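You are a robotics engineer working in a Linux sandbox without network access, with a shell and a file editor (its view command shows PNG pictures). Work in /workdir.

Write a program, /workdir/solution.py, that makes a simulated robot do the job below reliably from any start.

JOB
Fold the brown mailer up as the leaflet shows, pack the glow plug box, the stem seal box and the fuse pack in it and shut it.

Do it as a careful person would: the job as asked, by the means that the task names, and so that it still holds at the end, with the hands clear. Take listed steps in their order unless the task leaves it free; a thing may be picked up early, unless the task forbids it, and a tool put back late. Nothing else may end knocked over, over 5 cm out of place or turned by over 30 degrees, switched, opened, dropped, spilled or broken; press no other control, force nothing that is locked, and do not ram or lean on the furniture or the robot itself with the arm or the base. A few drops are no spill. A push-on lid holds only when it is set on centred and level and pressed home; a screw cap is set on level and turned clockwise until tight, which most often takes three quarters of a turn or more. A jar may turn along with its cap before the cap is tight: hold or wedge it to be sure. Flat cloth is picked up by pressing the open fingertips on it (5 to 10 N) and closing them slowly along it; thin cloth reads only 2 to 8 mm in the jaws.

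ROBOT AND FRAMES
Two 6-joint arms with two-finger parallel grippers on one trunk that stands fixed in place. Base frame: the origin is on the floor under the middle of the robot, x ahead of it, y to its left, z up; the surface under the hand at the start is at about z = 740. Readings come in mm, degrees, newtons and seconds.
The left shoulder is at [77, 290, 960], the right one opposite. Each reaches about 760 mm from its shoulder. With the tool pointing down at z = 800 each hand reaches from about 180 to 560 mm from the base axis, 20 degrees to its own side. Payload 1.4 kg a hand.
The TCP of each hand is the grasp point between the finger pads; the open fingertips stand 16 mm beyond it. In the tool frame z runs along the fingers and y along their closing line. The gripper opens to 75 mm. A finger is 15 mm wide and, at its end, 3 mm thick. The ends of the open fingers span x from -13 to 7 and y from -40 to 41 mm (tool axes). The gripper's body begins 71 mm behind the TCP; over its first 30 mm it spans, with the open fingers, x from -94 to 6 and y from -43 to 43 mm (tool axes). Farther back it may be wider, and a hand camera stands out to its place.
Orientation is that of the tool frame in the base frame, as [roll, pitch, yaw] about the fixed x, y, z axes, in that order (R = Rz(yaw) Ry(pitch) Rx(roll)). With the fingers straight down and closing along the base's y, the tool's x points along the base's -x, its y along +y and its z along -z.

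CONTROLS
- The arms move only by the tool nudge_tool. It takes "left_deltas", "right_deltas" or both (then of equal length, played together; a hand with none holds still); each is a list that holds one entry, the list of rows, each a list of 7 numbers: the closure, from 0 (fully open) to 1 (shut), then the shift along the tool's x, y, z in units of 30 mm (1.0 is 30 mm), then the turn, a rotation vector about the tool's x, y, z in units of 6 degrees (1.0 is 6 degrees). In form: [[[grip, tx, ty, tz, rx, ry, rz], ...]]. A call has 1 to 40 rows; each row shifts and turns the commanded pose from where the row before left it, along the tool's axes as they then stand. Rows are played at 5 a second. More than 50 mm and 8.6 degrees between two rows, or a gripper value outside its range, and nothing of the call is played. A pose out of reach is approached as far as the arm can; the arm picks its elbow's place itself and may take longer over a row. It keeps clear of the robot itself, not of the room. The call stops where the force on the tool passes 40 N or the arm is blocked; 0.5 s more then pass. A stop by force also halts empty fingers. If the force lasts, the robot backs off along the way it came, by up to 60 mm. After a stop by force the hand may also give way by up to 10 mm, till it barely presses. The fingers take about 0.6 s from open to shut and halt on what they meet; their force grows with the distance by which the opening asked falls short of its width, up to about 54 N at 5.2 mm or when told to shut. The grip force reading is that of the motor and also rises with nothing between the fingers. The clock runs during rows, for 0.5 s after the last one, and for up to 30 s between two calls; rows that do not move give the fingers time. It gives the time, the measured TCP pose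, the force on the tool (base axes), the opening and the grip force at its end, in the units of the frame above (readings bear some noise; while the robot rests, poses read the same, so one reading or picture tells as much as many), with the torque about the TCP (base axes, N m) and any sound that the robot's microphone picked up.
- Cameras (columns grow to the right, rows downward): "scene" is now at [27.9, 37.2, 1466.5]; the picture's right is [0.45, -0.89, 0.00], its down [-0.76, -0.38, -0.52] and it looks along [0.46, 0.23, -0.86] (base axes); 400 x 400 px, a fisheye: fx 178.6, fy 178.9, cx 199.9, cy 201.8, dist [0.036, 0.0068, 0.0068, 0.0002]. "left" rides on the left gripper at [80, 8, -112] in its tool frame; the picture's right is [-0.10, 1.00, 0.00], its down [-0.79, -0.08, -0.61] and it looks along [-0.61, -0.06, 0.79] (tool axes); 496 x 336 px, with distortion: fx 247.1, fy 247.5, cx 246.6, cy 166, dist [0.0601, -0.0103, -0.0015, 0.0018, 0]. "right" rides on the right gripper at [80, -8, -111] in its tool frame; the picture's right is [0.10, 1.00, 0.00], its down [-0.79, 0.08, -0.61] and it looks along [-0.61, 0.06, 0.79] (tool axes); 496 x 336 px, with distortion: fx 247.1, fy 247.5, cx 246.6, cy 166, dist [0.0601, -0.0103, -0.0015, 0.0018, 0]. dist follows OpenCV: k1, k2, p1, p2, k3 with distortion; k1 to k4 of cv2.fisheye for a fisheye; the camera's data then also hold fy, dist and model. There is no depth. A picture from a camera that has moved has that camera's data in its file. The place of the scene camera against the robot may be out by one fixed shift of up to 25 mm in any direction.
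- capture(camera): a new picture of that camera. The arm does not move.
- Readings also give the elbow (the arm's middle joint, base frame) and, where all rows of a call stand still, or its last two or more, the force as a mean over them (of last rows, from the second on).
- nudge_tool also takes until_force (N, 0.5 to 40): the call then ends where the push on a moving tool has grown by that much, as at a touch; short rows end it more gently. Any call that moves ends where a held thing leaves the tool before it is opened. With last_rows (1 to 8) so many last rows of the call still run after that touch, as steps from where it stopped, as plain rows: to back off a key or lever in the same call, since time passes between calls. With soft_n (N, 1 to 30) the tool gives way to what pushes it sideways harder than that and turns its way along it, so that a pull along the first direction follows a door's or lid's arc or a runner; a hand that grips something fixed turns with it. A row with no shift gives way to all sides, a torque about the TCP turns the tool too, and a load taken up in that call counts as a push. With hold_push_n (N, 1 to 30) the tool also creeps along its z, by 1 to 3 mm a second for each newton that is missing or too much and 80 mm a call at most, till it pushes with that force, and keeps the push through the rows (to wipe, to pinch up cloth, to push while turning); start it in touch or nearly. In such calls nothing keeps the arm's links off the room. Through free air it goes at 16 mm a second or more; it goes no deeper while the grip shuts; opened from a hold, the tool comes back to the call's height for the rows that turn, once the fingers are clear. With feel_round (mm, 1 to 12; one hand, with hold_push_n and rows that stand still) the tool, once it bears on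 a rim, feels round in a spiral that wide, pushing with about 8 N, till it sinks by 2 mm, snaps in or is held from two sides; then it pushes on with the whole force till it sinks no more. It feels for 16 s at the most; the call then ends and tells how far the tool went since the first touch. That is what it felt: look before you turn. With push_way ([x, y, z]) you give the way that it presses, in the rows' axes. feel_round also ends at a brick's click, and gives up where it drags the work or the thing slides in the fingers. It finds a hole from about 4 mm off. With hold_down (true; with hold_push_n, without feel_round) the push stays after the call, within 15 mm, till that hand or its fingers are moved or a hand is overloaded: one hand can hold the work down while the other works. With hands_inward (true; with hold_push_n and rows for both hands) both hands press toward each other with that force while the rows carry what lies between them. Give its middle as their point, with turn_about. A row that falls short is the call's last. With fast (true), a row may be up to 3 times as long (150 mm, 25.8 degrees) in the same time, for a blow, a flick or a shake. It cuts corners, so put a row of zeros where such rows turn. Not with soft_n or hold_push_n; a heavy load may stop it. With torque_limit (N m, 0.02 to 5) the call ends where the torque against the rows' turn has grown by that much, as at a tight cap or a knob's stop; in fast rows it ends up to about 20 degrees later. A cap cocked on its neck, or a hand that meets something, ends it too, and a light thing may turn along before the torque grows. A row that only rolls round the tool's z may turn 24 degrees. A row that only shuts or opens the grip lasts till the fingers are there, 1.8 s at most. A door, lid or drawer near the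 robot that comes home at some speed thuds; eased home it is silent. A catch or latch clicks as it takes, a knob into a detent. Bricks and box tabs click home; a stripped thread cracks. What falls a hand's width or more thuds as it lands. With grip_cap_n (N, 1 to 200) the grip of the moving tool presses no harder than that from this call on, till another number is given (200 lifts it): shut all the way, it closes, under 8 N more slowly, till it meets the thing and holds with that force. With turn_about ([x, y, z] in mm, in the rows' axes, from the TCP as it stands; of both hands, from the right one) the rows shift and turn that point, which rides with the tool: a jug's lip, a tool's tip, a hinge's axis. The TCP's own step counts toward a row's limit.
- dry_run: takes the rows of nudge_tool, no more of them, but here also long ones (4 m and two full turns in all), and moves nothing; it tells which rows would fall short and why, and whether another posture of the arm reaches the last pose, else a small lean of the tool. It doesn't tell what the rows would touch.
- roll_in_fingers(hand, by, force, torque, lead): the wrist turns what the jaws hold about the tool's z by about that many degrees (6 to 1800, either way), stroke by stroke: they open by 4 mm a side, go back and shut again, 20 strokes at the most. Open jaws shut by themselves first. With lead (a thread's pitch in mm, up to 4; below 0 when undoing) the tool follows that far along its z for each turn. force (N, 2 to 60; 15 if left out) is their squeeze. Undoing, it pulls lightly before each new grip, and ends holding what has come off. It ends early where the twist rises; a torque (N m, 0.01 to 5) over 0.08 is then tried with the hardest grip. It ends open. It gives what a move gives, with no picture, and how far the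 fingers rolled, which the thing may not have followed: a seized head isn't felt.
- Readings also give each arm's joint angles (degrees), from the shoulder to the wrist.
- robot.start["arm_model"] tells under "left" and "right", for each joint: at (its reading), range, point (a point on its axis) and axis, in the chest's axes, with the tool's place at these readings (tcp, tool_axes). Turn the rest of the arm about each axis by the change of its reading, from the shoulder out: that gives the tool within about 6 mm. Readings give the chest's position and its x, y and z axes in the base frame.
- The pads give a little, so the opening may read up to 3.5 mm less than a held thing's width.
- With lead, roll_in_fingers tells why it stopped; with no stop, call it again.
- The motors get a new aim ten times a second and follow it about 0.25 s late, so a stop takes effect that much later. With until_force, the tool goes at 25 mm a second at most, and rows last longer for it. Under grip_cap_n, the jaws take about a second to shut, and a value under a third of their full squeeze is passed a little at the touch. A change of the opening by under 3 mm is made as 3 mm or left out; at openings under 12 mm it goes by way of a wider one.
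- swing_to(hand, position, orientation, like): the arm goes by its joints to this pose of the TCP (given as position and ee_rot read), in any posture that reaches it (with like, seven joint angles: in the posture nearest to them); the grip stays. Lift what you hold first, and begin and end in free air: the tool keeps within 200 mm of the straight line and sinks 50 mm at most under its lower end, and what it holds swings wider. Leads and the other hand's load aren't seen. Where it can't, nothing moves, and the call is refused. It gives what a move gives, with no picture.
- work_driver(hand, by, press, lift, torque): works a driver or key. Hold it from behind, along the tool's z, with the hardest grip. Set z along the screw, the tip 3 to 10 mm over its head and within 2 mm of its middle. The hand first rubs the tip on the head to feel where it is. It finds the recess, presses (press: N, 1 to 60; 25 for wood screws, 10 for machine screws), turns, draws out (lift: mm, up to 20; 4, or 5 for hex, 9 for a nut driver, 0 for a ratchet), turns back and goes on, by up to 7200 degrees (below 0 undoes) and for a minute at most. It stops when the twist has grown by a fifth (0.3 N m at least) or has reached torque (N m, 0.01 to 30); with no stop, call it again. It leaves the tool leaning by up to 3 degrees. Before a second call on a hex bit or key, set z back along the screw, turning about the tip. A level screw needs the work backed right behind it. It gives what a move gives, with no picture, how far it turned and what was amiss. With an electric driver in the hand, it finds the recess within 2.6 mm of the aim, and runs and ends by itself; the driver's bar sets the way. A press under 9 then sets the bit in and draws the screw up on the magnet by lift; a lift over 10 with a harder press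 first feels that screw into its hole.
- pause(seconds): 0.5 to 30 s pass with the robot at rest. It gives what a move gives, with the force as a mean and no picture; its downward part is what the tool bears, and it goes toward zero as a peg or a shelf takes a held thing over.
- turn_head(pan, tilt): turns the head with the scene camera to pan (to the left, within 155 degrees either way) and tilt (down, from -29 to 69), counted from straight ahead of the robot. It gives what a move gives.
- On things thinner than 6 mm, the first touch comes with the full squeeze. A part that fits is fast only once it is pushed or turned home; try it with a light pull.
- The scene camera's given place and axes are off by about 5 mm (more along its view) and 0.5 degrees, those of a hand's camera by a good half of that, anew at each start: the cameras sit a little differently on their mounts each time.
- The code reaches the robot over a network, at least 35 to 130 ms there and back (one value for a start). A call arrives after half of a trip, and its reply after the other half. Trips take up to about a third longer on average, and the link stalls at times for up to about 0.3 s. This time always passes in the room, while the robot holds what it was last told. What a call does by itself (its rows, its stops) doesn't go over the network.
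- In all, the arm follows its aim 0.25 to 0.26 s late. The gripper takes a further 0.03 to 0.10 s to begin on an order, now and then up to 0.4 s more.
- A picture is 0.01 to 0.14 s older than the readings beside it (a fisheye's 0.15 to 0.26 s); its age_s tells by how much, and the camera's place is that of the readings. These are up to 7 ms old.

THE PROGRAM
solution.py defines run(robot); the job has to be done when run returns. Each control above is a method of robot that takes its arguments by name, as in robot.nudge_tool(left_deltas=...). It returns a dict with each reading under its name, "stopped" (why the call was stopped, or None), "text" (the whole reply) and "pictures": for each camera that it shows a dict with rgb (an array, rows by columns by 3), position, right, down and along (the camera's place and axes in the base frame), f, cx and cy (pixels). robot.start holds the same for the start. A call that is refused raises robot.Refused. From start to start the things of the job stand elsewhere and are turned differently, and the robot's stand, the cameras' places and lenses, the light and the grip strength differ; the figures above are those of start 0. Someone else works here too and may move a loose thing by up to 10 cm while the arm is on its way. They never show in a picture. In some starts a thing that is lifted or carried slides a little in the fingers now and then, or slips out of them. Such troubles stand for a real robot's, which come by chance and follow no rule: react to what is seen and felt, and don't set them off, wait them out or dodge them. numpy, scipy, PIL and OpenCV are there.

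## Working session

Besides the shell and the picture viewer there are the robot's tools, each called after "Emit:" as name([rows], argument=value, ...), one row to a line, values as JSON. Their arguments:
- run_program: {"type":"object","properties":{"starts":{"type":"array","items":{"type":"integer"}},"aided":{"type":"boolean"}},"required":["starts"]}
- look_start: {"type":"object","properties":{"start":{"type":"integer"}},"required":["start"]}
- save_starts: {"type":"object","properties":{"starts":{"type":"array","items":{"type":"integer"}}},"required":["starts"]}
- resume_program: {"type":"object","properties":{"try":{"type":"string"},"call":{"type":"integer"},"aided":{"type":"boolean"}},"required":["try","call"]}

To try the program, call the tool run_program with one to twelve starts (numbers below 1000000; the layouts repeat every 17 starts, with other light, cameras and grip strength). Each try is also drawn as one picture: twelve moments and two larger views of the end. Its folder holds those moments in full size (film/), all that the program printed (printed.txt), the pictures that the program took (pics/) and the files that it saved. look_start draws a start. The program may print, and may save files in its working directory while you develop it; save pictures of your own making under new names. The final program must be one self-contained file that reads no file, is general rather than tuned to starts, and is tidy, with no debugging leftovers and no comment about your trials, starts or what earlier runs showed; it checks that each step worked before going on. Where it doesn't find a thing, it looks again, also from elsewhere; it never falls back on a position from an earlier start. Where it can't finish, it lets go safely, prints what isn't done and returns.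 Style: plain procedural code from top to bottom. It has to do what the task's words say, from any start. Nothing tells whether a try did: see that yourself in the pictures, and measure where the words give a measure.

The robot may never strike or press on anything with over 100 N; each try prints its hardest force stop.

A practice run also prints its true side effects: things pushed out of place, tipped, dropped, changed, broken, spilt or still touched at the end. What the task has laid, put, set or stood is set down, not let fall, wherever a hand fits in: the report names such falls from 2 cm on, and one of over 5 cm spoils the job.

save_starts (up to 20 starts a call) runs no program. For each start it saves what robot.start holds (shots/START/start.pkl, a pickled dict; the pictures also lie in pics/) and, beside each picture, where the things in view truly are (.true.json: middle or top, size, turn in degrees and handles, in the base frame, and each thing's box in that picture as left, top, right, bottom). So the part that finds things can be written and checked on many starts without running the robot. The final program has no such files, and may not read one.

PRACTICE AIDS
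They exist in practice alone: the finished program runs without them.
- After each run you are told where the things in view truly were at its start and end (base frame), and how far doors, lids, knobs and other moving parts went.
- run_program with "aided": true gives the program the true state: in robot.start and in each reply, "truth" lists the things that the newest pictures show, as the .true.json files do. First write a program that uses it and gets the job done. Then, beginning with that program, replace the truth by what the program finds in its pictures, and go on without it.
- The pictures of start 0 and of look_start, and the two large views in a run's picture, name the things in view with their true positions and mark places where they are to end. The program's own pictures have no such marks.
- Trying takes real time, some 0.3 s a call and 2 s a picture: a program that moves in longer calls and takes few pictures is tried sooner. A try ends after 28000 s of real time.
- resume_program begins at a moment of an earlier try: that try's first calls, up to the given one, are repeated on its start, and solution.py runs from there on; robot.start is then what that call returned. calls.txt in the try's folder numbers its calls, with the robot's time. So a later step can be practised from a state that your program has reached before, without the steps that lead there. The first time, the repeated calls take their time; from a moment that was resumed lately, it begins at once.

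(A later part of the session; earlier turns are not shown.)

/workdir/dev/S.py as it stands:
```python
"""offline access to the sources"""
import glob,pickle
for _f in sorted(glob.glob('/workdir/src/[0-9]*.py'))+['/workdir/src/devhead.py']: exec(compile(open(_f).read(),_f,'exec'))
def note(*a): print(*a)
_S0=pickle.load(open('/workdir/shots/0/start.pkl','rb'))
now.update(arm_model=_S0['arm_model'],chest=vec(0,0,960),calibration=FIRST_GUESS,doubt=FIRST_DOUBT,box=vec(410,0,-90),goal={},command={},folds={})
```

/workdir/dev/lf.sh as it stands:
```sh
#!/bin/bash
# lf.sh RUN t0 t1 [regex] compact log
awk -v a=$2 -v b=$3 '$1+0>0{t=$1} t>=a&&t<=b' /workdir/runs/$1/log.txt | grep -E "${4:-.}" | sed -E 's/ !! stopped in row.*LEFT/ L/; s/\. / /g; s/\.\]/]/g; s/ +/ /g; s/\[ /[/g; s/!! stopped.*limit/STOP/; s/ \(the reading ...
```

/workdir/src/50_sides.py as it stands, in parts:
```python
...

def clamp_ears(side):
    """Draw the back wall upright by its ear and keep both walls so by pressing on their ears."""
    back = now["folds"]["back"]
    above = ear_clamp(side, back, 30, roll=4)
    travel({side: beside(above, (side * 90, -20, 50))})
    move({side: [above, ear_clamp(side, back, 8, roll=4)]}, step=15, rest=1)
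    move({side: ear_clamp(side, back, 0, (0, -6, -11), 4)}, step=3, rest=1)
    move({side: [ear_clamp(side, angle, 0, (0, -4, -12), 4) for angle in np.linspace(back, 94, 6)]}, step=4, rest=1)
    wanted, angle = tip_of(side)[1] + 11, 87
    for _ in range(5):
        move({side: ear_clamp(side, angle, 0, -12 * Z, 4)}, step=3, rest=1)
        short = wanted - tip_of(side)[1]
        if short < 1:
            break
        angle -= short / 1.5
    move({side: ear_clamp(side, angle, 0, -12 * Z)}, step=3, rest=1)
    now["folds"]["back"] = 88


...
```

```bash
cd /workdir && for d in runs/070_* runs/062_*; do echo "## $d"; awk '/clamp_ears/{f=1} f&&/straddle/{exit} f' $d/log.txt | grep -vE "^measured" | sed -E 's/\. / /g; s/\.\]/]/g; s/ +/ /g; s/\[ /[/g; s/ (lid|Lw|Rw|Ro|Rt)=-?[0-9]+//g; s/ box\([^)]*\)//; s/clamp_ears/c/; s/release_fr [^o]*/rel /; s/lock_right r[^o]*/lock /; s/roll_side r[^o]*/roll /; s/ e\[[^]]*\]//; s/ o[0-9]+//' | cut -d' ' -f2- | tail -n +3 | tr '\n' '|' | cut -c1-520; echo; done
```

```text
## runs/070_start1751
c l[-75 -9 72] F[3 -2 -13] B=92 F=88 Lbe=93|c l[-75 2 74] F[1 4 -13] B=85 Lbe=94|c l[-74 1 73] F[1 -1 -13] B=86 Lfe=89|rel Lbe=95 Lfe=90|rel |lock B=85 F=89|roll F=88 Lfe=91 Rbe=97 Rfe=107 Ri=13|roll B=86 F=89 Lbe=106 Lfe=98 Rbe=92 Rfe=90 Ri=47 !! stopped in row 16 (right hand): LEFT|move l[-74 4 72] F[3 3 -17] r[84 0 42] e[-5 8 5] F[-1 -1 -4] o30 Lbe=108 Lfe=99 Ri=48|lock_right l[-75 2 71] F[1 2 -14] B=91 F=91 Lbe=105 Lfe=98 Rbe=91 Ri=47|

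## runs/070_start1752
c l[-75 -11 71] F[2 0 -12] B=92 Lbe=100|c l[-75 -1 73] F[1 4 -11] B=86 Lbe=101|c l[-75 -0 73] F[1 4 -11] B=85|c l[-75 -3 72] F[-0 1 -12] B=87 F=88 Lfe=89|rel |rel |lock B=86 Lbe=102|roll Lfe=90 Rbe=95 Rfe=97 Ri=12|roll B=87 Lbe=108 Lfe=96 Rbe=93 Rfe=94 Ri=42 !! stopped in row 16 (right hand): LEFT|move l[-75 0 71] F[2 -2 -14] r[83 -2 42] e[-7 6 5] F[-2 0 -6] o30 Lbe=107 Ri=44|lock_right l[-76 -0 69] F[2 3 -14] B=91 F=91 Lbe=105 Lfe=94 Rbe=92 Rfe=92|

## runs/070_start1754
c l[-75 -10 72] F[4 -2 -13] B=92 F=88 Lbe=95 Lfe=88|c l[-76 1 74] F[1 5 -13] B=85 Lbe=96 Lfe=87|c l[-75 -1 73] F[2 0 -14] B=86 Lbe=95 Lfe=89|rel B=85 F=89|rel |lock F=90 Lfe=90|roll Rfe=92 Ri=14|roll Lbe=99 Lfe=94 Rfe=90 Ri=50 !! stopped in row 16 (right hand): LEFT|move l[-75 2 72] F[3 -1 -16] r[87 -3 41] e[-3 5 4] F[-2 -2 -5] o30 Lfe=96 Ri=51|lock_right l[-75 -1 71] F[2 3 -14] F=91 Lbe=98 Rbe=91 Ri=50|

## runs/070_start1755
c l[-74 -9 72] F[4 -2 -13] B=92 F=88 Lbe=98 Lfe=88|c l[-74 2 74] F[1 3 -12] B=85 Lbe=99 Lfe=87|c l[-73 2 73] F[1 -0 -15] B=84 Lfe=88|rel B=83 F=89|rel |lock |roll Lfe=89 Rbe=94 Rfe=104 Ri=13|roll B=86 Lbe=131 Lfe=110 Rbe=100 Rfe=111 Ri=11 !! stopped in row 12 (right hand): the force on the tool passed its limit at 47 N (the readings are from after the stop); the commanded pose is now the m|move l[-75 6 72] F[3 -4 -13] Lbe=130|lock_right l[-77 9 69] F[1 0 -14] B=88 Lbe=126 Lfe=100 Rbe=105 Rfe=105|

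## runs/070_start1756
c l[-74 -14 72] F[3 -2 -12] B=92 Lbe=95|c l[-75 -5 74] F[2 5 -12] B=87 Lbe=96|c l[-75 -0 75] F[2 4 -12] B=84|c l[-75 -4 73] F[3 2 -12] B=86 Lbe=97|rel B=85|rel |lock Lfe=89|roll Lbe=98 Lfe=90 Rbe=102 Rfe=109 Ri=12|roll F=86 Lbe=104 Lfe=94 Rbe=90 Rfe=90 Ri=52 !! stopped in row 16 (right hand): LEFT|move l[-75 0 72] F[1 2 -13] r[85 -2 42] e[-4 6 5] F[-2 -2 -5] o30 Ri=51|lock_right l[-76 1 70] F[2 -1 -12] F=91 Lbe=103|

## runs/070_start1759
c l[-73 -9 71] F[3 -1 -14] B=92 Lbe=99|c l[-73 1 74] F[1 4 -13] B=86 Lbe=101|c l[-74 2 74] F[1 4 -13] B=85|c l[-73 1 73] F[1 -1 -14] B=86 F=88 Lbe=100|rel B=85 F=89 Lfe=89|rel |lock B=84 F=90|roll Rfe=90 Ri=14|roll B=85 F=89 Lbe=104 Lfe=94 Rfe=93 Ri=51 !! stopped in row 16 (right hand): LEFT|move l[-74 4 72] F[-0 2 -14] r[87 -2 41] e[-3 6 4] F[-3 0 -6] o31 Rfe=92|lock_right l[-74 2 71] F[0 1 -13] B=91 F=91 Lbe=101 Rbe=91 Rfe=91 Ri=49|

## runs/070_start1761
c l[-77 -7 71] F[5 -2 -14] B=92 F=88 Lbe=90 Lfe=88|c l[-77 0 73] F[2 2 -12] B=88 Lbe=91|c l[-77 5 74] F[1 3 -12] B=84|c l[-76 6 73] F[2 -2 -12] B=83 Lbe=92 Lfe=90|rel B=82|rel F=89|lock |roll Rfe=91 Ri=14|roll F=90 Lbe=104 Lfe=98 Rbe=89 Rfe=90 Ri=74|lock_right l[-77 8 70] F[2 3 -11] B=89 Lfe=89 Rbe=90 Rfe=89|

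## runs/070_start1766
c l[-71 -8 73] F[2 -2 -14] B=91 Lbe=101 Lfe=89|c l[-72 4 75] F[1 3 -12] B=83 Lfe=88|c l[-71 4 74] F[2 -1 -15] F=88 Lbe=99 Lfe=90|rel B=81 F=90|rel |lock B=80 F=91|roll Rbe=94 Rfe=109 Ri=11|roll B=81 Lbe=107 Lfe=98 Rbe=93 Rfe=93 Ri=79|lock_right l[-72 5 72] F[0 3 -13] B=90 Lbe=106 Rbe=92 Rfe=90|

## runs/062_start1735
c l[-74 -13 72] F[4 -1 -12] B=92 Lbe=100|c l[-74 -0 75] F[1 2 -12] B=84 Lbe=103|c l[-74 -3 73] F[1 -1 -10] B=86 Lbe=102|rel |rel |fold_sides r[223 -13 29] F[-2 -2 2] B=85 F=88 Lbe=103|roll Rbe=93 Rfe=95 Ri=14|roll Lbe=108 Lfe=94 Rbe=92 Rfe=90 Ri=43 !! stopped in row 16 (right hand): LEFT|move l[-74 -1 72] F[2 5 -14] r[83 -1 42] e[-7 7 6] F[-0 -1 -6] o31 Lbe=107 Rbe=90 Ri=44|seat_tabs r[81 -6 14] F[0 0 -2] B=86 Lbe=108 Ri=57|seat_tabs r[95 -6 12] F[-0 -0 -0] F=87 Ri=110 !! stopped in row 8 (right hand): LEFT|move l[

## runs/062_start1737
c l[-76 -9 72] F[3 -3 -11] B=92 Lbe=98 Lfe=90|c l[-76 0 74] F[2 5 -12] B=86 Lfe=88|c l[-77 3 74] F[2 5 -12] B=84|c l[-76 1 73] F[1 -2 -13] B=86 Lbe=96 Lfe=89|rel B=85 F=89 Lfe=90|rel B=84|fold_sides r[221 -15 28] F[-1 -1 3] |roll Rfe=93 Ri=14|roll B=85 F=90 Lbe=103 Lfe=96 Rbe=93 Ri=50|seat_tabs r[82 -8 16] F[0 -1 -3] Rbe=89 Rfe=90 Ri=64|seat_tabs r[93 -7 16] F[0 2 -1] B=84 Lbe=104 Lfe=97 Rbe=91 Ri=106 !! stopped in row 8 (right hand): LEFT|move l[-76 6 72] F[3 4 -17] r[94 -7 15] e[-3 1 3] F[1 2 -5] o14 B=83 F=91 Lb

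## runs/062_start1738
c l[-76 -6 72] F[3 -0 -14] B=92 F=88 Lbe=98|c l[-75 6 74] F[2 3 -14] B=83 Lbe=99|c l[-75 5 73] F[2 -2 -13] Lbe=97 Lfe=89|rel F=89|rel B=82|fold_sides r[225 -12 29] F[-2 -1 3] |roll Rfe=90 Ri=14|roll Lbe=102 Lfe=93 Ri=71|seat_tabs r[82 -4 18] F[1 -0 -3] F=90 Rbe=90 Ri=80|seat_tabs r[95 -4 14] F[3 -3 -1] B=83 F=89 Ri=108|seat_tabs r[96 -3 15] F[2 -1 0] Lbe=103 Ri=112|seat_tabs r[97 -5 14] F[-0 -1 1] Ri=107|seat_tabs r[98 13 19] F[0 1 -2] F=90 Ri=108|pinch_unde r[100 17 15] F[-4 7 -10] Lbe=104 Ri=110|pinch_unde r[98 1

## runs/062_start1742
c l[-75 -6 71] F[3 -2 -13] B=92 Lbe=99 Lfe=91|c l[-75 4 73] F[2 3 -16] B=85 Lbe=100 Lfe=87|c l[-74 2 73] F[2 -1 -13] B=87 Lbe=99 Lfe=89|rel B=85 F=90|rel B=84|fold_sides r[226 -15 29] F[-1 -1 2] F=91 Lbe=100 Lfe=90|roll Rfe=90 Ri=14|roll Lbe=103 Lfe=93 Rfe=93 Ri=58|seat_tabs r[83 -7 13] F[-0 0 -3] Rbe=89 Rfe=90 Ri=66|seat_tabs r[92 -6 13] F[-0 1 -0] Rbe=90 Ri=94 !! stopped in row 6 (right hand): LEFT|move l[-74 7 72] F[1 3 -13] r[96 -7 11] e[-1 1 -1] F[3 -3 2] o15 B=83 Lfe=95 Ri=108|seat_tabs r[97 -7 11] F[2 -1 0] 

## runs/062_start1746
c l[-73 -10 72] F[2 -2 -12] B=92 Lbe=98 Lfe=91|c l[-73 -2 75] F[1 5 -12] B=88 Lbe=100 Lfe=88|c l[-73 2 75] F[2 5 -14] B=85 Lbe=101|c l[-73 -1 74] F[0 -0 -14] B=87 Lbe=100 Lfe=89|rel B=86 F=88 Lfe=90|rel B=85|fold_sides r[227 -14 29] F[-1 -3 3] F=89 Lbe=101|roll Rfe=90 Ri=14|roll Lbe=103 Lfe=93 Rbe=90 Ri=48|seat_tabs r[84 -7 15] F[1 1 -3] B=86 Ri=57|seat_tabs r[95 -6 14] F[-1 0 0] B=85 Lbe=104 Ri=106 !! stopped in row 8 (right hand): LEFT|move l[-74 4 73] F[2 4 -17] r[96 -6 14] e[-2 2 2] F[0 2 -2] o15 Lbe=105|seat_t

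## runs/062_start1748
c l[-74 -10 73] F[3 -1 -15] B=92 Lbe=96|c l[-75 1 75] F[1 4 -12] B=85 Lbe=97|c l[-74 -1 74] F[2 1 -15] B=86 F=88 Lbe=96 Lfe=90|rel B=85 Rfe=87|rel F=89|fold_sides r[223 -13 28] F[-1 -1 3] |roll Rbe=94 Rfe=101 Ri=14|roll B=86 F=90 Lbe=118 Lfe=105 Rbe=93 Rfe=93 Ri=43|seat_tabs r[79 -7 14] F[-1 1 -2] Lfe=106 Rbe=92 Rfe=90 Ri=59|seat_tabs r[91 -7 11] F[4 -2 2] Rbe=90 Ri=109|seat_tabs r[91 -7 11] F[2 2 0] Lbe=117 Lfe=107 Ri=110|seat_tabs r[98 -9 12] F[-2 2 -1]|seat_tabs r[99 16 18] F[-0 -0 -2] Lfe=105|pinch_unde r[99 16

## runs/062_start1749
c l[-74 -7 71] F[3 -3 -13] B=91 Lbe=98 Lfe=88|c l[-75 4 73] F[0 3 -10] B=84 Lfe=87|c l[-75 3 72] F[1 -1 -13] F=88 Lbe=96 Lfe=88|rel B=83 F=89|rel |fold_sides r[221 -15 26] F[-2 -1 3] B=82 F=90|roll Lbe=97 Lfe=89 Rbe=95 Rfe=111 Ri=13|roll B=83 Lbe=107 Lfe=97 Rbe=91 Rfe=90 Ri=71 !! stopped in row 17 (right hand): LEFT|move l[-75 7 72] F[2 -3 -14] r[83 -1 40] e[-6 7 3] F[-1 1 2] o30 Lbe=104 Lfe=98 Rbe=89|seat_tabs r[82 -6 15] F[1 -1 -2] Lfe=99 Ri=82|seat_tabs r[93 -7 12] F[0 -1 0] Lbe=100 Lfe=98 Rbe=90 Ri=106 !! stopp

## runs/062_start1750
c l[-74 -11 74] F[2 -3 -12] B=92 Lfe=88|c l[-75 -1 77] F[1 5 -14] B=87 Lfe=87|c l[-75 -1 77] F[2 5 -12] B=86|c l[-75 -1 77] F[1 5 -12] |c l[-74 2 77] F[2 4 -13] B=84|c l[-74 -2 75] F[4 3 -16] B=86 Lbe=91 Lfe=88|rel |rel Lfe=89|fold_sides r[224 -12 27] F[-2 -1 2] F=88 Lbe=92 Lfe=90|roll Lbe=93 Rfe=91 Ri=14|roll Lbe=98 Lfe=97 Rfe=93 Ri=48 !! stopped in row 17 (right hand): LEFT|move l[-74 1 74] F[1 5 -17] r[86 -6 40] e[-3 2 3] F[-2 1 -5] o30 |seat_tabs r[82 -7 14] F[-0 0 -2] Rbe=90 Rfe=90 Ri=56|seat_tabs r[94 -6 13] 
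```

```bash
cd /workdir && for d in runs/070_* runs/062_*; do echo -n "${d: -4} "; grep -m1 "roll_side r" $d/log.txt | sed -E 's/\. / /g; s/\.\]/]/g; s/ +/ /g; s/\[ /[/g' | cut -c1-150; done; echo; for d in runs/070_* runs/062_*; do echo -n "${d: -4} "; grep -m1 "roll_side l" $d/log.txt | sed -E 's/\. / /g; s/\.\]/]/g; s/ +/ /g; s/\[ /[/g' | cut -c1-150; echo; done | grep roll
```

```text
1751 615 roll_side r[86 -8 96] e[-1 -0 4] F[-11 5 -13] o55 box(383,-2,-90) F=88 Lfe=91 Rbe=97 Rfe=107 Ri=13 Ro=91 Rt=25
1752 762 roll_side r[84 -10 96] e[-3 -2 4] F[-10 3 -11] o55 box(383,1,-90) Lfe=90 Rbe=95 Rfe=97 Ri=12 Ro=91 Rt=26
1754 775 roll_side r[87 -11 96] e[-0 -3 5] F[-7 3 -8] o55 Rfe=92 Ri=14 Ro=90 Rt=25
1755 700 roll_side r[86 -9 96] e[-1 -1 5] F[-10 4 -13] o55 Lfe=89 Rbe=94 Rfe=104 Ri=13 Ro=91 Rt=26
1756 651 roll_side r[86 -9 97] e[-1 -1 6] F[-9 5 -12] o55 box(389,2,-90) Lbe=98 Lfe=90 Rbe=102 Rfe=109 Ri=12 Ro=91 Rt=26
1759 723 roll_side r[89 -9 92] e[2 -1 0] F[-4 2 -6] o55 Rfe=90 Ri=14 Ro=90 Rt=29
1761 794 roll_side r[87 -14 95] e[-0 -6 3] F[-6 3 -5] o55 Rfe=91 Ri=14 Ro=90 Rt=25
1766 721 roll_side r[85 -13 97] e[-2 -5 6] F[-11 4 -12] o55 box(381,0,-90) Rbe=94 Rfe=109 Ri=11 Ro=91 Rt=26
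1735 655 roll_side r[85 -10 96] e[-3 -2 5] F[-8 5 -10] o55 Rbe=93 Rfe=95 Ri=14 Ro=90 Rt=24
1737 808 roll_side r[85 -13 98] e[-2 -5 6] F[-7 3 -10] o55 Rfe=93 Ri=14 Ro=90 Rt=24
1738 771 roll_side r[86 -10 98] e[-2 -2 6] F[-4 5 -5] o55 Rfe=90 Ri=14 Ro=90 Rt=24
1742 723 roll_side r[87 -12 95] e[0 -4 3] F[-3 1 -4] o55 Rfe=90 Ri=14 Ro=90 Rt=26
1746 800 roll_side r[89 -12 96] e[1 -4 4] F[-2 1 -3] o55 Rfe=90 Ri=14 Ro=90 Rt=24
1748 778 roll_side r[86 -11 96] e[-2 -3 4] F[-10 5 -12] o55 box(383,-1,-91) Rbe=94 Rfe=101 Ri=14 Ro=91 Rt=25
1749 705 roll_side r[85 -10 96] e[-2 -2 4] F[-13 4 -14] o55 box(383,2,-90) Lbe=97 Lfe=89 Rbe=95 Rfe=111 Ri=13 Ro=91 Rt=26
1750 617 roll_side r[88 -13 92] e[0 -5 0] F[-4 2 -5] o55 Lbe=93 Rfe=91 Ri=14 Ro=90 Rt=29

1752 947 roll_side l[-87 -11 94] e[1 -3 3] F[7 3 -8] o55 box(417,10,-94) Lfe=90 Li=14 Lo=90 Lt=26
1754 912 roll_side l[-88 -10 91] e[-0 -2 -0] F[1 0 -3] o55 
1756 781 roll_side l[-87 -10 93] e[0 -2 2] F[4 -0 -3] o55 box(417,9,-93) F=89 Lbe=90 Lfe=90 Li=14 Lo=90 Lt=27
1759 919 roll_side l[-88 -9 92] e[-1 -1 1] F[3 0 -3] o55 box(418,3,-93) F=89 Lbe=90 Lfe=90 Li=14 Lo=90 Lt=22
1761 904 roll_side l[-87 -12 95] e[0 -4 4] F[3 -0 -4] o55 box(413,3,-93) Lbe=90 Lfe=90 Li=14 Lo=90 Lt=21
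1735 734 roll_side l[-88 -10 93] e[-1 -2 1] F[2 2 -4] o55 box(415,6,-93) Lbe=90 Lfe=90 Li=14 Lo=90 Lt=23
1742 882 roll_side l[-88 -9 92] e[-1 -1 1] F[3 2 -4] o55 box(425,9,-93 z2 t2) Lbe=92 Lfe=91 Li=14 Lo=90 Lt=27 Ri=65
1746 899 roll_side l[-88 -10 92] e[-1 -2 1] F[4 1 -4] o55 box(413,10,-94) Lbe=90 Lfe=90 Li=14 Lo=90 Lt=29
1748 870 roll_side l[-88 -11 92] e[-0 -3 1] F[3 1 -3] o55 box(417,9,-94) Lbe=90 Lfe=90 Li=14 Lo=90 Lt=28
1750 696 roll_side l[-87 -10 93] e[0 -2 2] F[2 0 -4] o55 box(416,7,-93) Lbe=90 Lfe=90 Li=14 Lo=90 Lt=28
```

```bash
cd /workdir && cat dev/fake.py | head -120; ls dev
```

```text
"""fake robot: checks joint margins, table clearance, panel hits and hand gaps of every move"""
from chk import *
import sys,types
CL={}
def _cloud(o,side):
    k=(round(o/3)*3,side)
    if k not in CL: CL[k]=cloud(*k)
    return CL[k]
VERB=dict(all=False)
def _state(side,g,q):
    tip,T,o,_=g;q=arm_angles(side,tip-T@TIP,T,q);c=arm_chain(side,q)
    mg=np.minimum(q-LIM[:,0],LIM[:,1]-q);m=mg.min() if np.linalg.norm(c[0]-tip+T@TIP)<2 else -99
    P,lab=_cloud(o,side);ax,pt=c[2][4],c[3][4];u=unit(np.cross(ax,(.3,.5,.8)));v=np.cross(ax,u)
    Mo=np.array([pt+ax*a+30*(u*cos(b)+v*sin(b)) for a in (0,22,45) for b in range(0,360,30)])
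    return q,m,int(mg.argmin()),np.vstack([P@T.T+tip,Mo]),np.r_[lab,[5]*len(Mo)]
def move(paths,step=30.,turn=7.,rest=0,**k):
    goals=fine_steps(paths,max(step,10),max(turn,5));f=sys._getframe(1)
    if f.f_code.co_name=='travel': f=f.f_back
    M={s:(99,0) for s in paths};Zc={s:999 for s in paths};H={s:{} for s in paths};G=999;XB={s:999 for s in paths};LF={s:(999,0) for s in paths}
    for i in range(len(next(iter(goals.values())))):
        for s in paths:
            q,m,j,P,lab=_state(s,goals[s][i],now['command'][s][2]);now['goal'][s]=goals[s][i];now['command'][s]=(0,0,q);now['P'][s]=P
            M[s]=min(M[s],(round(m),j));far=lab%10>0;Zc[s]=min(Zc[s],round(P[far,2].min()-TABLE))
            near=(np.abs(P[:,1])<440)&(P[:,2]<865)
            if near.any(): XB[s]=min(XB[s],round(P[near,0].min()))
            B=to_box(P)
            pts=arm_chain(s,q)[3];A=np.linspace(pts[2],pts[3],12)
            for Q,r,tag in((P,0,None),(A,40,'forearm')):
                u=(Q-(568,115,740))@rot(30*Y);d=np.linalg.norm(np.c_[np.maximum(-u[:,0],0),np.maximum(-u[:,1],0),np.maximum(u[:,2]-300,0)],axis=1)-r+np.minimum(-u[:,0],0)*(u[:,1]>0)
                LF[s]=min(LF[s],(round(d.min()),tag or LABEL[lab[d.argmin()]]))
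            for n,(R,t) in panel_frames(now['folds']).items():
                if abs(R[2,2])>.99 and t[2]<1 and now['folds'].get(n,0)==0 and abs(on_panel(n,(*PANELS[n][3][1],0),now['folds'])[2])<5: continue
                Q=(B[far]-t)@R;d=np.hypot(sample(SD[n],Q[:,:2]+500),np.maximum(np.abs(Q[:,2]-1.5)-1.5,0));a=d.argmin()
                nm=(n if isinstance(n,str) else n[0]+'-+'[n[1]>0])
                if d[a]<H[s].get(nm,(7,))[0]: H[s][nm]=(round(float(d[a])),LABEL[lab[far][a]])
        if len(now['P'])==2: G=min(G,round(cKDTree(now['P'][1][::3]).query(now['P'][-1][::3])[0].min()))
    out=''
    for s in paths:
        w=(f" m{M[s][0]}j{M[s][1]}" if M[s][0]<10 else '')+(f" z{Zc[s]}" if Zc[s]<12 else '')+(f" x{XB[s]}" if XB[s]<165 else '')+(f" LEAF{LF[s]}" if LF[s][0]<25 else '')+''.join(f" {n}:{v[0]}{v[1]}" for n,v in H[s].items())
        if w: out+=' '+HANDS[s][0]+w
    if G<50: out+=f' gap{G}'
    if out or VERB['all']: print(f"{f.f_code.co_name}:{f.f_lineno}",out)
    return True
def tip_of(side,offset=(0,0,0)): g=now['goal'][side];return to_box(g[0]+g[1]@vec(*offset))
def opening_of(side): return 6.
LABEL[5]='motor'
def take_view(s): return None
def measure(*a,**k): return 1.
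def locate(*a,**k): now['folds'].setdefault('lid',0)
def need(*a,**k): print('--',a)
def parts(): return ''
def mark(n): print('--',n)
def note(*a): pass
def wait(s): pass
def start(box,folds={}):
    now["reading"]={"right_moment":np.zeros(3)}
    now["clicks"]=type("C",(int,),{"__gt__":lambda a,b:True})(1)
    now.update(box=vec(*box),folds=dict(folds),P={})
    for s in HANDS:
        now['goal'][s]=parked(s);g=now['goal'][s];now['command'][s]=(0,0,arm_angles(s,g[0]-g[1]@TIP,g[1]))
def push_of(s): return vec(0,0,-30)
import S as _S
for _n in 'parts push_of move tip_of opening_of take_view locate need measure mark note wait'.split(): setattr(_S,_n,globals()[_n])

TRAY={"front":89,"back":89}
for _s in (1,-1): TRAY.update({(n,_s):90 for n in("front ear","back ear","outer","top","inner")})
S.py
build.py
cam.py
chk.py
exp_peel.py
fake.py
fit1.py
fit2.py
fit3.py
fit4.py
fitk.py
full.py
items.py
keepout.py
kin.py
last.sh
lf.sh
lg.sh
lib0.py
lib1.py
maps.py
mk.sh
mont.py
row.py
seat.py
seat2.py
sum.sh
t.py
t1.py
tall.py
tcal.py
tcal2.py
tcal3.py
tcal4.py
tcal5.py
tcart.py
tear.py
tfree.py
tgrip.py
thook.py
tin.py
tlid.py
tloc.py
tov.py
tpack.py
troom.py
troom2.py
tv.py
tviews.py
vis.py
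vm.py
```

```bash
cd /workdir && dev/lf.sh 070_start1751 622 700 | head -64
```

```text
623 lock_right l[-75 2 71] e[1 -0 -3] F[1 2 -14] o60 B=91 F=91 Lbe=105 Lfe=98 Rbe=91 Ri=47 Rt=99
625 straddle_s r[80 -6 14] e[-5 2 2] F[-1 -0 -3] o39 lid=0 Ri=56 Rt=98
627 straddle_s r[93 -5 14] e[-5 3 2] F[2 -1 -4] o15 box(387,5,-89) Lbe=106 Lfe=100 Ri=104 Rt=70
629 straddle_s r[95 -6 13] e[-4 2 1] F[1 -0 -4] o8 Lbe=107 Rbe=90 Ri=111 Rt=69
630 straddle_s r[98 -8 13] e[-1 0 1] F[-3 2 -1] o22 Ri=108
633 straddle_s r[97 16 19] e[-3 -2 1] F[0 -0 -2] o14 Rt=70
637 pinch_unde r[97 15 15] e[-2 -3 2] F[-0 2 -9] o15 
638 pinch_unde r[99 15 15] e[-1 -3 2] F[0 1 -12] o9 box(387,4,-89) Ri=110
640 pinch_unde r[97 17 16] e[-3 -1 2] F[-1 1 -9] o15 Ri=103 Rt=71
641 pinch_unde r[97 17 16] e[-3 -1 2] F[-0 2 -9] o15 
643 pinch_unde r[98 17 16] e[-2 -1 2] F[-3 4 -10] o10 box(387,5,-89) Ri=109 Rt=69
644 pinch_unde r[97 17 16] e[-2 -1 2] F[-1 2 -7] o16 
645 pinch_unde r[97 17 16] e[-2 -1 2] F[-1 1 -8] o16 Rt=70
647 pinch_unde r[98 17 16] e[-1 -1 2] F[-3 2 -11] o9 Ri=111 Rt=69
648 pinch_unde r[97 18 16] e[-2 0 3] F[-3 4 -6] o15 Ri=105 Rt=70
649 pinch_unde r[97 18 16] e[-2 0 3] F[-3 3 -5] o15 
651 pinch_unde r[98 18 16] e[-2 0 3] F[-3 3 -8] o8 Lfe=101 Ri=112 Rt=68
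652 pinch_unde r[96 19 16] e[-4 1 3] F[-3 2 -7] o16 Ri=103 Rt=71
653 pinch_unde r[96 19 16] e[-4 1 4] F[-4 5 -13] o16 
655 pinch_unde r[98 19 16] e[-2 1 4] F[-5 5 -18] o10 Ri=110 Rt=69
656 pinch_unde r[96 19 16] e[-3 1 4] F[-4 5 -15] o15 box(388,5,-89) Ri=109
657 pinch_unde r[96 19 16] e[-3 1 4] F[-4 5 -15] o15 
659 pinch_unde r[97 19 16] e[-2 1 4] F[-4 5 -17] o10 Ri=110
660 pinch_unde r[96 20 16] e[-3 2 4] F[-2 3 -14] o16 Ri=109
661 pinch_unde r[96 20 16] e[-3 2 4] F[-2 3 -14] o16 Rt=70
663 pinch_unde r[98 20 16] e[-2 2 5] F[-5 7 -14] o9 Ri=111 Rt=69
664 pinch_unde r[96 20 16] e[-4 2 5] F[-1 2 -14] o15 Ri=104 Rt=71
665 pinch_unde r[96 20 16] e[-4 2 5] F[-2 1 -14] o15 
667 pinch_unde r[97 21 16] e[-3 3 5] F[-3 3 -12] o8 box(388,6,-89) Lfe=102 Ri=111 Rt=69
669 pinch_unde r[94 22 16] e[-6 4 5] F[-4 5 -12] o16 box(388,7,-89) Lfe=103 Ri=104 Rt=71
670 pinch_unde r[94 22 16] e[-5 4 7] F[-3 6 -15] o16 Ri=103
672 pinch_unde r[96 21 16] e[-4 3 7] F[-3 1 -17] o10 Ri=109 Rt=69
673 pinch_unde r[96 23 17] e[-4 5 7] F[-4 4 -17] o15 Rt=70
674 pinch_unde r[96 23 17] e[-4 5 7] F[-4 4 -17] o15 
676 pinch_unde r[96 22 17] e[-4 4 7] F[-6 6 -15] o10 Ri=110 Rt=69
678 pinch_unde r[95 23 17] e[-5 5 7] F[-4 4 -15] o15 Ri=109
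679 pinch_unde r[95 23 17] e[-5 5 7] F[-3 4 -15] o15 
680 pinch_unde r[96 23 17] e[-3 5 7] F[-5 5 -16] o9 Ri=111
682 pinch_unde r[95 24 17] e[-5 6 7] F[-1 3 -14] o15 Ri=104 Rt=71
683 pinch_unde r[95 24 17] e[-5 6 7] F[-1 2 -14] o15 
685 pinch_unde r[96 23 17] e[-4 5 7] F[-2 3 -15] o8 Lbe=108 Lfe=104 Ri=111 Rt=70
686 pinch_unde r[94 24 17] e[-6 6 7] F[-5 5 -14] o15 Ri=103 Rt=71
687 pinch_unde r[95 24 17] e[-5 6 9] F[-3 4 -18] o14 
689 pinch_unde r[96 24 16] e[-4 6 8] F[-3 5 -20] o8 box(388,8,-89) Ri=110 Rt=70
691 pinch_unde r[93 25 17] e[-6 7 9] F[-3 4 -17] o15 box(389,8,-89) Lbe=109 Lfe=106 Ri=104 Rt=71
692 pinch_unde r[93 25 17] e[-6 7 9] F[-2 4 -17] o15 
694 pinch_unde r[95 25 17] e[-5 7 9] F[-2 2 -18] o9 box(389,9,-89) Ri=110 Rt=70
695 pinch_unde r[93 26 17] e[-7 8 9] F[-3 2 -16] o16 Ri=101 Rt=73
696 seat_tabs r[92 26 18] e[-8 8 5] F[-0 -2 -2] o16 Ri=102 Rt=72
RETRY seat
698 lock_right l[-70 4 70] e[1 2 -4] F[2 3 -14] o50 Lbe=107 Lfe=105
699 pinch_unde r[93 26 18] e[-7 8 5] F[-0 2 -3] o15 Lfe=103 Ri=103 L
700 move l[-71 4 70] e[0 2 -4] F[2 0 -14] o50 r[93 25 18] e[-7 7 5] F[0 -1 -1] o15 box(388,8,-89)
```

```bash
cd /workdir && grep -n "MARK" runs/070_start1761/log.txt | cut -c1-220 | tail -3; awk '/MARK packed/{f=1} f' runs/070_start1761/log.txt | sed -E 's/ !! stopped in row.*LEFT/ L/; s/\. / /g; s/\.\]/]/g; s/ +/ /g; s/\[ /[/g' | cut -c1-170 | grep -vE "^[0-9]+ (fold_wing|pinch_edge|leave_edge)" | head -64
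```

```text
417:=== MARK packed t 1147.5 (417,4,-94) Lbe=90 Lfe=90 Li=91 Lo=90 Lt=88 B=89 Rbe=90 Rfe=90 Ri=89 Ro=90 Rt=91 F=89 own [417.   6. -94.]
445:=== MARK flaps t 1250.8 (416,2,-93) Lbe=90 Lfe=90 Li=91 Lo=90 Lt=88 Rw=92 tuck=49 B=89 Rbe=90 Rfe=90 Ri=89 Ro=90 Rt=90 F=90 Lw=92 own [418.   4. -94.]
523:=== MARK gave up t 1489.4 (447,11,-85) Lbe=90 Lfe=90 Li=91 Lo=90 Lt=88 Rw=92 tuck=44 B=91 lid=56 Rbe=90 Rfe=90 Ri=89 Ro=90 Rt=90 F=91 Lw=91 own [444.  14. -78.]
=== MARK packed t 1147.5 (417,4,-94) Lbe=90 Lfe=90 Li=91 Lo=90 Lt=88 B=89 Rbe=90 Rfe=90 Ri=89 Ro=90 Rt=91 F=89 own [417 6 -94]
measured [418 5.2 -94.5] {} 28 of 45
measured [418.3 5.3 -94.5] {} 33 of 53
measured [417.5 3.7 -94 ] {'lid': 0} 244 of 376
1171 hold_lid r[76 48 154] e[-1 -3 1] F[-0 -4 -0] o2 B=91 lid=6
1201 hold_lid l[-48 41 235] e[2 -1 2] F[-1 -0 -1] o2 tuck=0
1232 crease_tuc l[-47 13 194] e[3 -4 -0] F[1 1 -4] o2 box(417,2,-94) B=89 F=90 lid=2 tuck=86
1240 crease_tuc l[-48 22 218] e[2 1 0] F[0 0 -0] o2 box(416,2,-93) lid=0 tuck=54
=== MARK flaps t 1250.8 (416,2,-93) Lbe=90 Lfe=90 Li=91 Lo=90 Lt=88 Rw=92 tuck=49 B=89 Rbe=90 Rfe=90 Ri=89 Ro=90 Rt=90 F=90 Lw=92 own [418 4 -94]
1259 tuck_in r[15 43 235] e[6 -8 1] F[-2 1 -3] o59 lid=-1 tuck=59
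1265 tuck_in r[8 -36 155] e[2 -1 3] F[-1 1 -6] o56 box(437,6,-91) lid=42 tuck=62
1273 tuck_in l[-1 88 42] e[-1 17 -0] F[2 -10 -2] o0 box(438,6,-91) B=91 tuck=59
1274 tuck_in r[9 -39 153] e[3 -3 1] F[-1 1 -4] o56 l[-1 88 42] e[-1 20 -0] F[3 -11 -3] o0 lid=44
1275 tuck_in r[10 -42 147] e[3 -7 1] F[-3 6 -7] o52 l[0 87 42] e[0 19 0] F[4 -0 -1] o0 box(437,6,-91) lid=47
1276 tuck_in r[11 -48 138] e[5 -15 -3] F[0 5 -8] o52 l[-0 87 42] e[-0 19 0] F[2 -9 -3] o0 lid=53
1278 tuck_in r[11 -49 132] e[5 -18 -6] F[-0 5 -6] o48 l[-0 87 42] e[-0 19 0] F[2 -2 -0] o0 box(436,6,-91) lid=55 tuck=58
1278 tuck_in r[12 -45 128] e[6 -16 -8] F[-1 7 -7] o44 l[1 87 43] e[1 19 1] F[3 -4 -1] o0 box(437,5,-90) lid=56 tuck=61
1280 tuck_in r[14 -41 125] e[8 -13 -9] F[-2 7 -8] o44 l[0 88 44] e[0 20 2] F[3 -4 -2] o0 box(440,5,-88) B=90 lid=57 tuck=65
1281 tuck_in r[15 -31 126] e[9 -6 -6] F[-2 9 -9] o40 l[-0 89 45] e[-0 21 3] F[3 -3 -3] o0 box(442,4,-86) Lw=91 lid=54 tuck=74
1282 tuck_in r[16 -35 118] e[10 -5 -7] F[-3 9 -7] o40 l[0 88 45] e[0 20 3] F[0 -11 -5] o0 B=91 lid=57 tuck=75
1284 tuck_in r[17 -40 108] e[11 -6 -8] F[-4 8 -6] o40 l[0 88 45] e[0 20 3] F[2 -3 -4] o0 lid=62 tuck=72
1285 tuck_in r[17 -44 99] e[11 -5 -10] F[-3 6 -5] o40 l[1 88 45] e[1 20 3] F[2 -12 -5] o0 lid=67 tuck=69
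1286 tuck_in r[17 -47 91] e[11 -5 -11] F[-6 5 -4] o40 l[1 88 45] e[1 20 3] F[5 -0 -3] o0 lid=71 tuck=65
1287 tuck_in r[17 -49 85] e[11 -5 -9] F[-3 3 -4] o37 l[1 88 45] e[1 20 3] F[4 -4 -4] o0 box(441,4,-86) lid=74 tuck=62
1289 tuck_in r[12 -58 85] e[7 0 -2] F[-3 2 -1] o42 l[1 92 44] e[1 9 2] F[2 5 -1] o0 box(443,5,-86) lid=79 tuck=52
1293 tuck_in l[-167 68 65] e[3 0 -2] F[-0 -6 1] o0 box(441,7,-85)
1299 press_lid r[10 -64 71] e[5 -4 -3] F[-2 0 -3] o42 lid=85
1308 press_lid r[5 -59 65] e[0 1 3] F[-4 3 -11] o42 box(447,11,-85) F=91 lid=86 tuck=54
1311 press_lid r[5 -59 90] e[0 1 -2] F[0 -1 2] o42 lid=75 tuck=51
1313 press_lid r[135 -87 172] e[-0 3 0] F[2 -1 -0] o42 lid=55 tuck=49
open [np.float64(0.35), np.float64(0.58)]
RETRY shut
moved [417.5 3.7 -94 ] [445.5 11.7 -86 ]
measured [444 10.5 -86.2] {} 65 of 161
measured [446.5 11 -85.6] {'lid': 56, 'tuck': 48} 300 of 528
1340 tuck_in r[12 -53 149] e[2 -4 -0] F[-1 1 -1] o59 
1342 tuck_in r[5 -37 152] e[-1 -1 -0] F[-3 3 -1] o56 
1351 tuck_in l[1 67 39] e[1 -4 -3] F[-2 -6 2] o0 lid=54
1352 tuck_in r[6 -36 152] e[-0 -1 -0] F[-1 3 -1] o56 l[1 65 40] e[1 -3 -2] F[-1 -8 -1] o0 
1353 tuck_in r[7 -35 146] e[1 -0 -0] F[2 -2 -0] o53 l[2 65 44] e[2 -3 2] F[2 4 -1] o0 
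1354 tuck_in r[7 -35 140] e[1 -2 -1] F[1 -1 -3] o50 l[1 64 42] e[1 -4 -0] F[-1 -6 -0] o0 lid=56
1355 tuck_in r[8 -35 135] e[2 -4 -3] F[2 -2 -1] o50 l[2 65 45] e[2 -3 3] F[2 6 -1] o0 lid=61
1356 tuck_in r[9 -37 130] e[2 -7 -6] F[1 0 -2] o46 l[1 65 42] e[1 -3 0] F[-2 -9 -1] o0 lid=64 tuck=50
1357 tuck_in r[9 -35 127] e[3 -7 -7] F[3 1 -0] o43 l[2 66 44] e[2 -2 2] F[2 2 1] o0 lid=69
1359 tuck_in r[9 -32 125] e[3 -7 -8] F[0 2 -1] o40 l[1 67 44] e[1 -1 2] F[0 -2 -1] o0 lid=72 tuck=49
1360 tuck_in r[10 -37 118] e[4 -7 -7] F[-0 2 -3] o40 l[1 67 44] e[1 -1 2] F[2 3 0] o0 lid=75
1361 tuck_in r[10 -41 110] e[4 -6 -6] F[-0 3 -3] o40 l[1 66 43] e[1 -2 1] F[1 1 -1] o0 lid=79
1363 tuck_in r[9 -44 104] e[3 -5 -5] F[-1 1 -3] o40 l[1 67 43] e[1 -1 1] F[-1 -6 -2] o0 lid=83
1364 tuck_in r[9 -46 97] e[3 -4 -5] F[-3 3 -2] o40 l[-0 66 43] e[-0 -2 1] F[-1 -6 -3] o0 lid=86
1365 tuck_in r[10 -47 93] e[4 -2 -2] F[-3 4 -7] o36 l[0 66 42] e[0 -2 0] F[1 -1 1] o0 lid=87 tuck=44
1368 tuck_in r[6 -56 89] e[1 3 1] F[-1 3 -1] o43 l[2 83 45] e[2 -0 3] F[2 8 -0] o0 lid=80 tuck=43
1371 tuck_in l[-170 67 65] e[0 -1 -2] F[0 -6 1] o0 lid=79
1378 press_lid r[6 -62 74] e[1 -2 -0] F[-0 0 -4] o43 lid=87
1386 press_lid r[5 -58 71] e[-0 2 5] F[-3 4 -11] o42 tuck=39
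1388 press_lid r[5 -58 94] e[-0 2 -2] F[1 -1 2] o43 lid=76 tuck=43
1391 press_lid r[135 -87 176] e[0 3 -0] F[1 -2 -0] o43 lid=56
open [np.float64(0.32), np.float64(0.84)]
RETRY shut
measured [447.4 11.8 -83.7] {} 62 of 153
measured [450.6 12.9 -81.9] {'lid': 53, 'tuck': 52} 254 of 503
1418 tuck_in r[11 -51 154] e[1 -4 2] F[-0 1 -1] o59 
1420 tuck_in r[5 -37 152] e[-2 -2 1] F[-1 4 1] o56 
1429 tuck_in l[1 66 41] e[1 -5 -1] F[1 -0 1] o0 lid=55
1430 tuck_in r[4 -36 153] e[-2 -1 1] F[-2 4 0] o56 l[1 65 42] e[1 -3 -0] F[-2 -8 2] o0 
```

```bash
cd /workdir && for s in 1752 1756 1759; do echo "## $s"; awk '/MARK flaps/{f=1} f' runs/070_start$s/log.txt | sed -E 's/ !! stopped in row.*LEFT/ L/; s/\. / /g; s/\.\]/]/g; s/ +/ /g; s/\[ /[/g' | cut -c1-190 | awk 'NR<=4 || NR==11|| NR==16'; done
```

```text
## 1752
=== MARK flaps t 1324.9 (418,13,-93) F=90 Lbe=90 Lfe=90 Li=89 Lo=90 Lt=90 B=90 Lw=101 Rfe=90 Ro=90 Rbe=90 Rw=92 tuck=49 Rt=90 Ri=90 own [421 14 -94]
1333 tuck_in r[12 48 236] e[3 -2 1] F[-1 0 -2] o59 lid=2 tuck=50
1339 tuck_in r[8 -39 150] e[2 -3 -2] F[3 -2 -2] o56 B=91 lid=44 tuck=67
1347 tuck_in l[-1 66 38] e[-1 -5 -4] F[-1 -7 1] o0 tuck=68
1355 tuck_in r[8 -26 131] e[2 -1 -1] F[3 1 -1] o40 l[1 67 42] e[1 -1 -0] F[3 3 0] o0 lid=46 tuck=112
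1362 tuck_in r[7 -47 92] e[1 -2 -3] F[-1 0 -4] o37 l[0 67 41] e[0 -1 -1] F[-1 -6 0] o0 lid=71 tuck=103
## 1756
=== MARK flaps t 1127.5 (421,5,-92) F=90 Lfe=90 Rfe=90 B=90 Lbe=90 Li=90 Lw=92 Lo=90 Lt=90 tuck=48 Rw=92 Rbe=90 Ro=90 Rt=81 Ri=98 own [421 7 -94]
1135 tuck_in r[9 47 237] e[-1 -4 2] F[-2 1 -1] o59 tuck=50
1141 tuck_in r[8 -38 151] e[2 -2 -1] F[2 -4 -2] o56 B=91 lid=45 tuck=63
1150 tuck_in l[-2 74 42] e[-2 3 -0] F[-0 -7 -0] o0 tuck=64
1157 tuck_in r[8 -26 129] e[2 -1 -3] F[1 1 -2] o40 l[-0 69 43] e[-0 1 1] F[-1 -9 -2] o0 lid=46 tuck=116
1163 tuck_in r[9 -48 90] e[3 -3 -5] F[-2 3 -4] o37 l[1 69 44] e[1 1 2] F[2 5 -0] o0 lid=72 tuck=106
## 1759
=== MARK flaps t 1251.4 (420,9,-94) Lfe=90 Li=89 Lo=90 Lt=91 Ri=98 Rt=81 B=90 F=90 Lbe=90 Lw=92 Rfe=90 Ro=90 tuck=49 Rbe=90 Rw=93 own [423 9 -94]
1259 tuck_in r[10 47 236] e[1 -3 1] F[0 1 -2] o59 lid=2 tuck=51
1265 tuck_in r[8 -39 149] e[1 -3 -2] F[-1 -1 -1] o56 B=91 lid=46 tuck=65
1274 tuck_in l[-3 70 38] e[-3 -1 -4] F[-1 -6 1] o0 box(419,9,-93) tuck=66
1281 tuck_in r[8 -26 130] e[2 -1 -3] F[1 1 -2] o40 l[-2 67 42] e[-2 -1 0] F[1 -3 -1] o0 lid=46 tuck=117
1289 tuck_in r[8 -48 90] e[2 -3 -5] F[-1 1 -4] o36 l[-2 68 41] e[-2 0 -1] F[-1 -8 -1] o0 lid=73 tuck=104
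```

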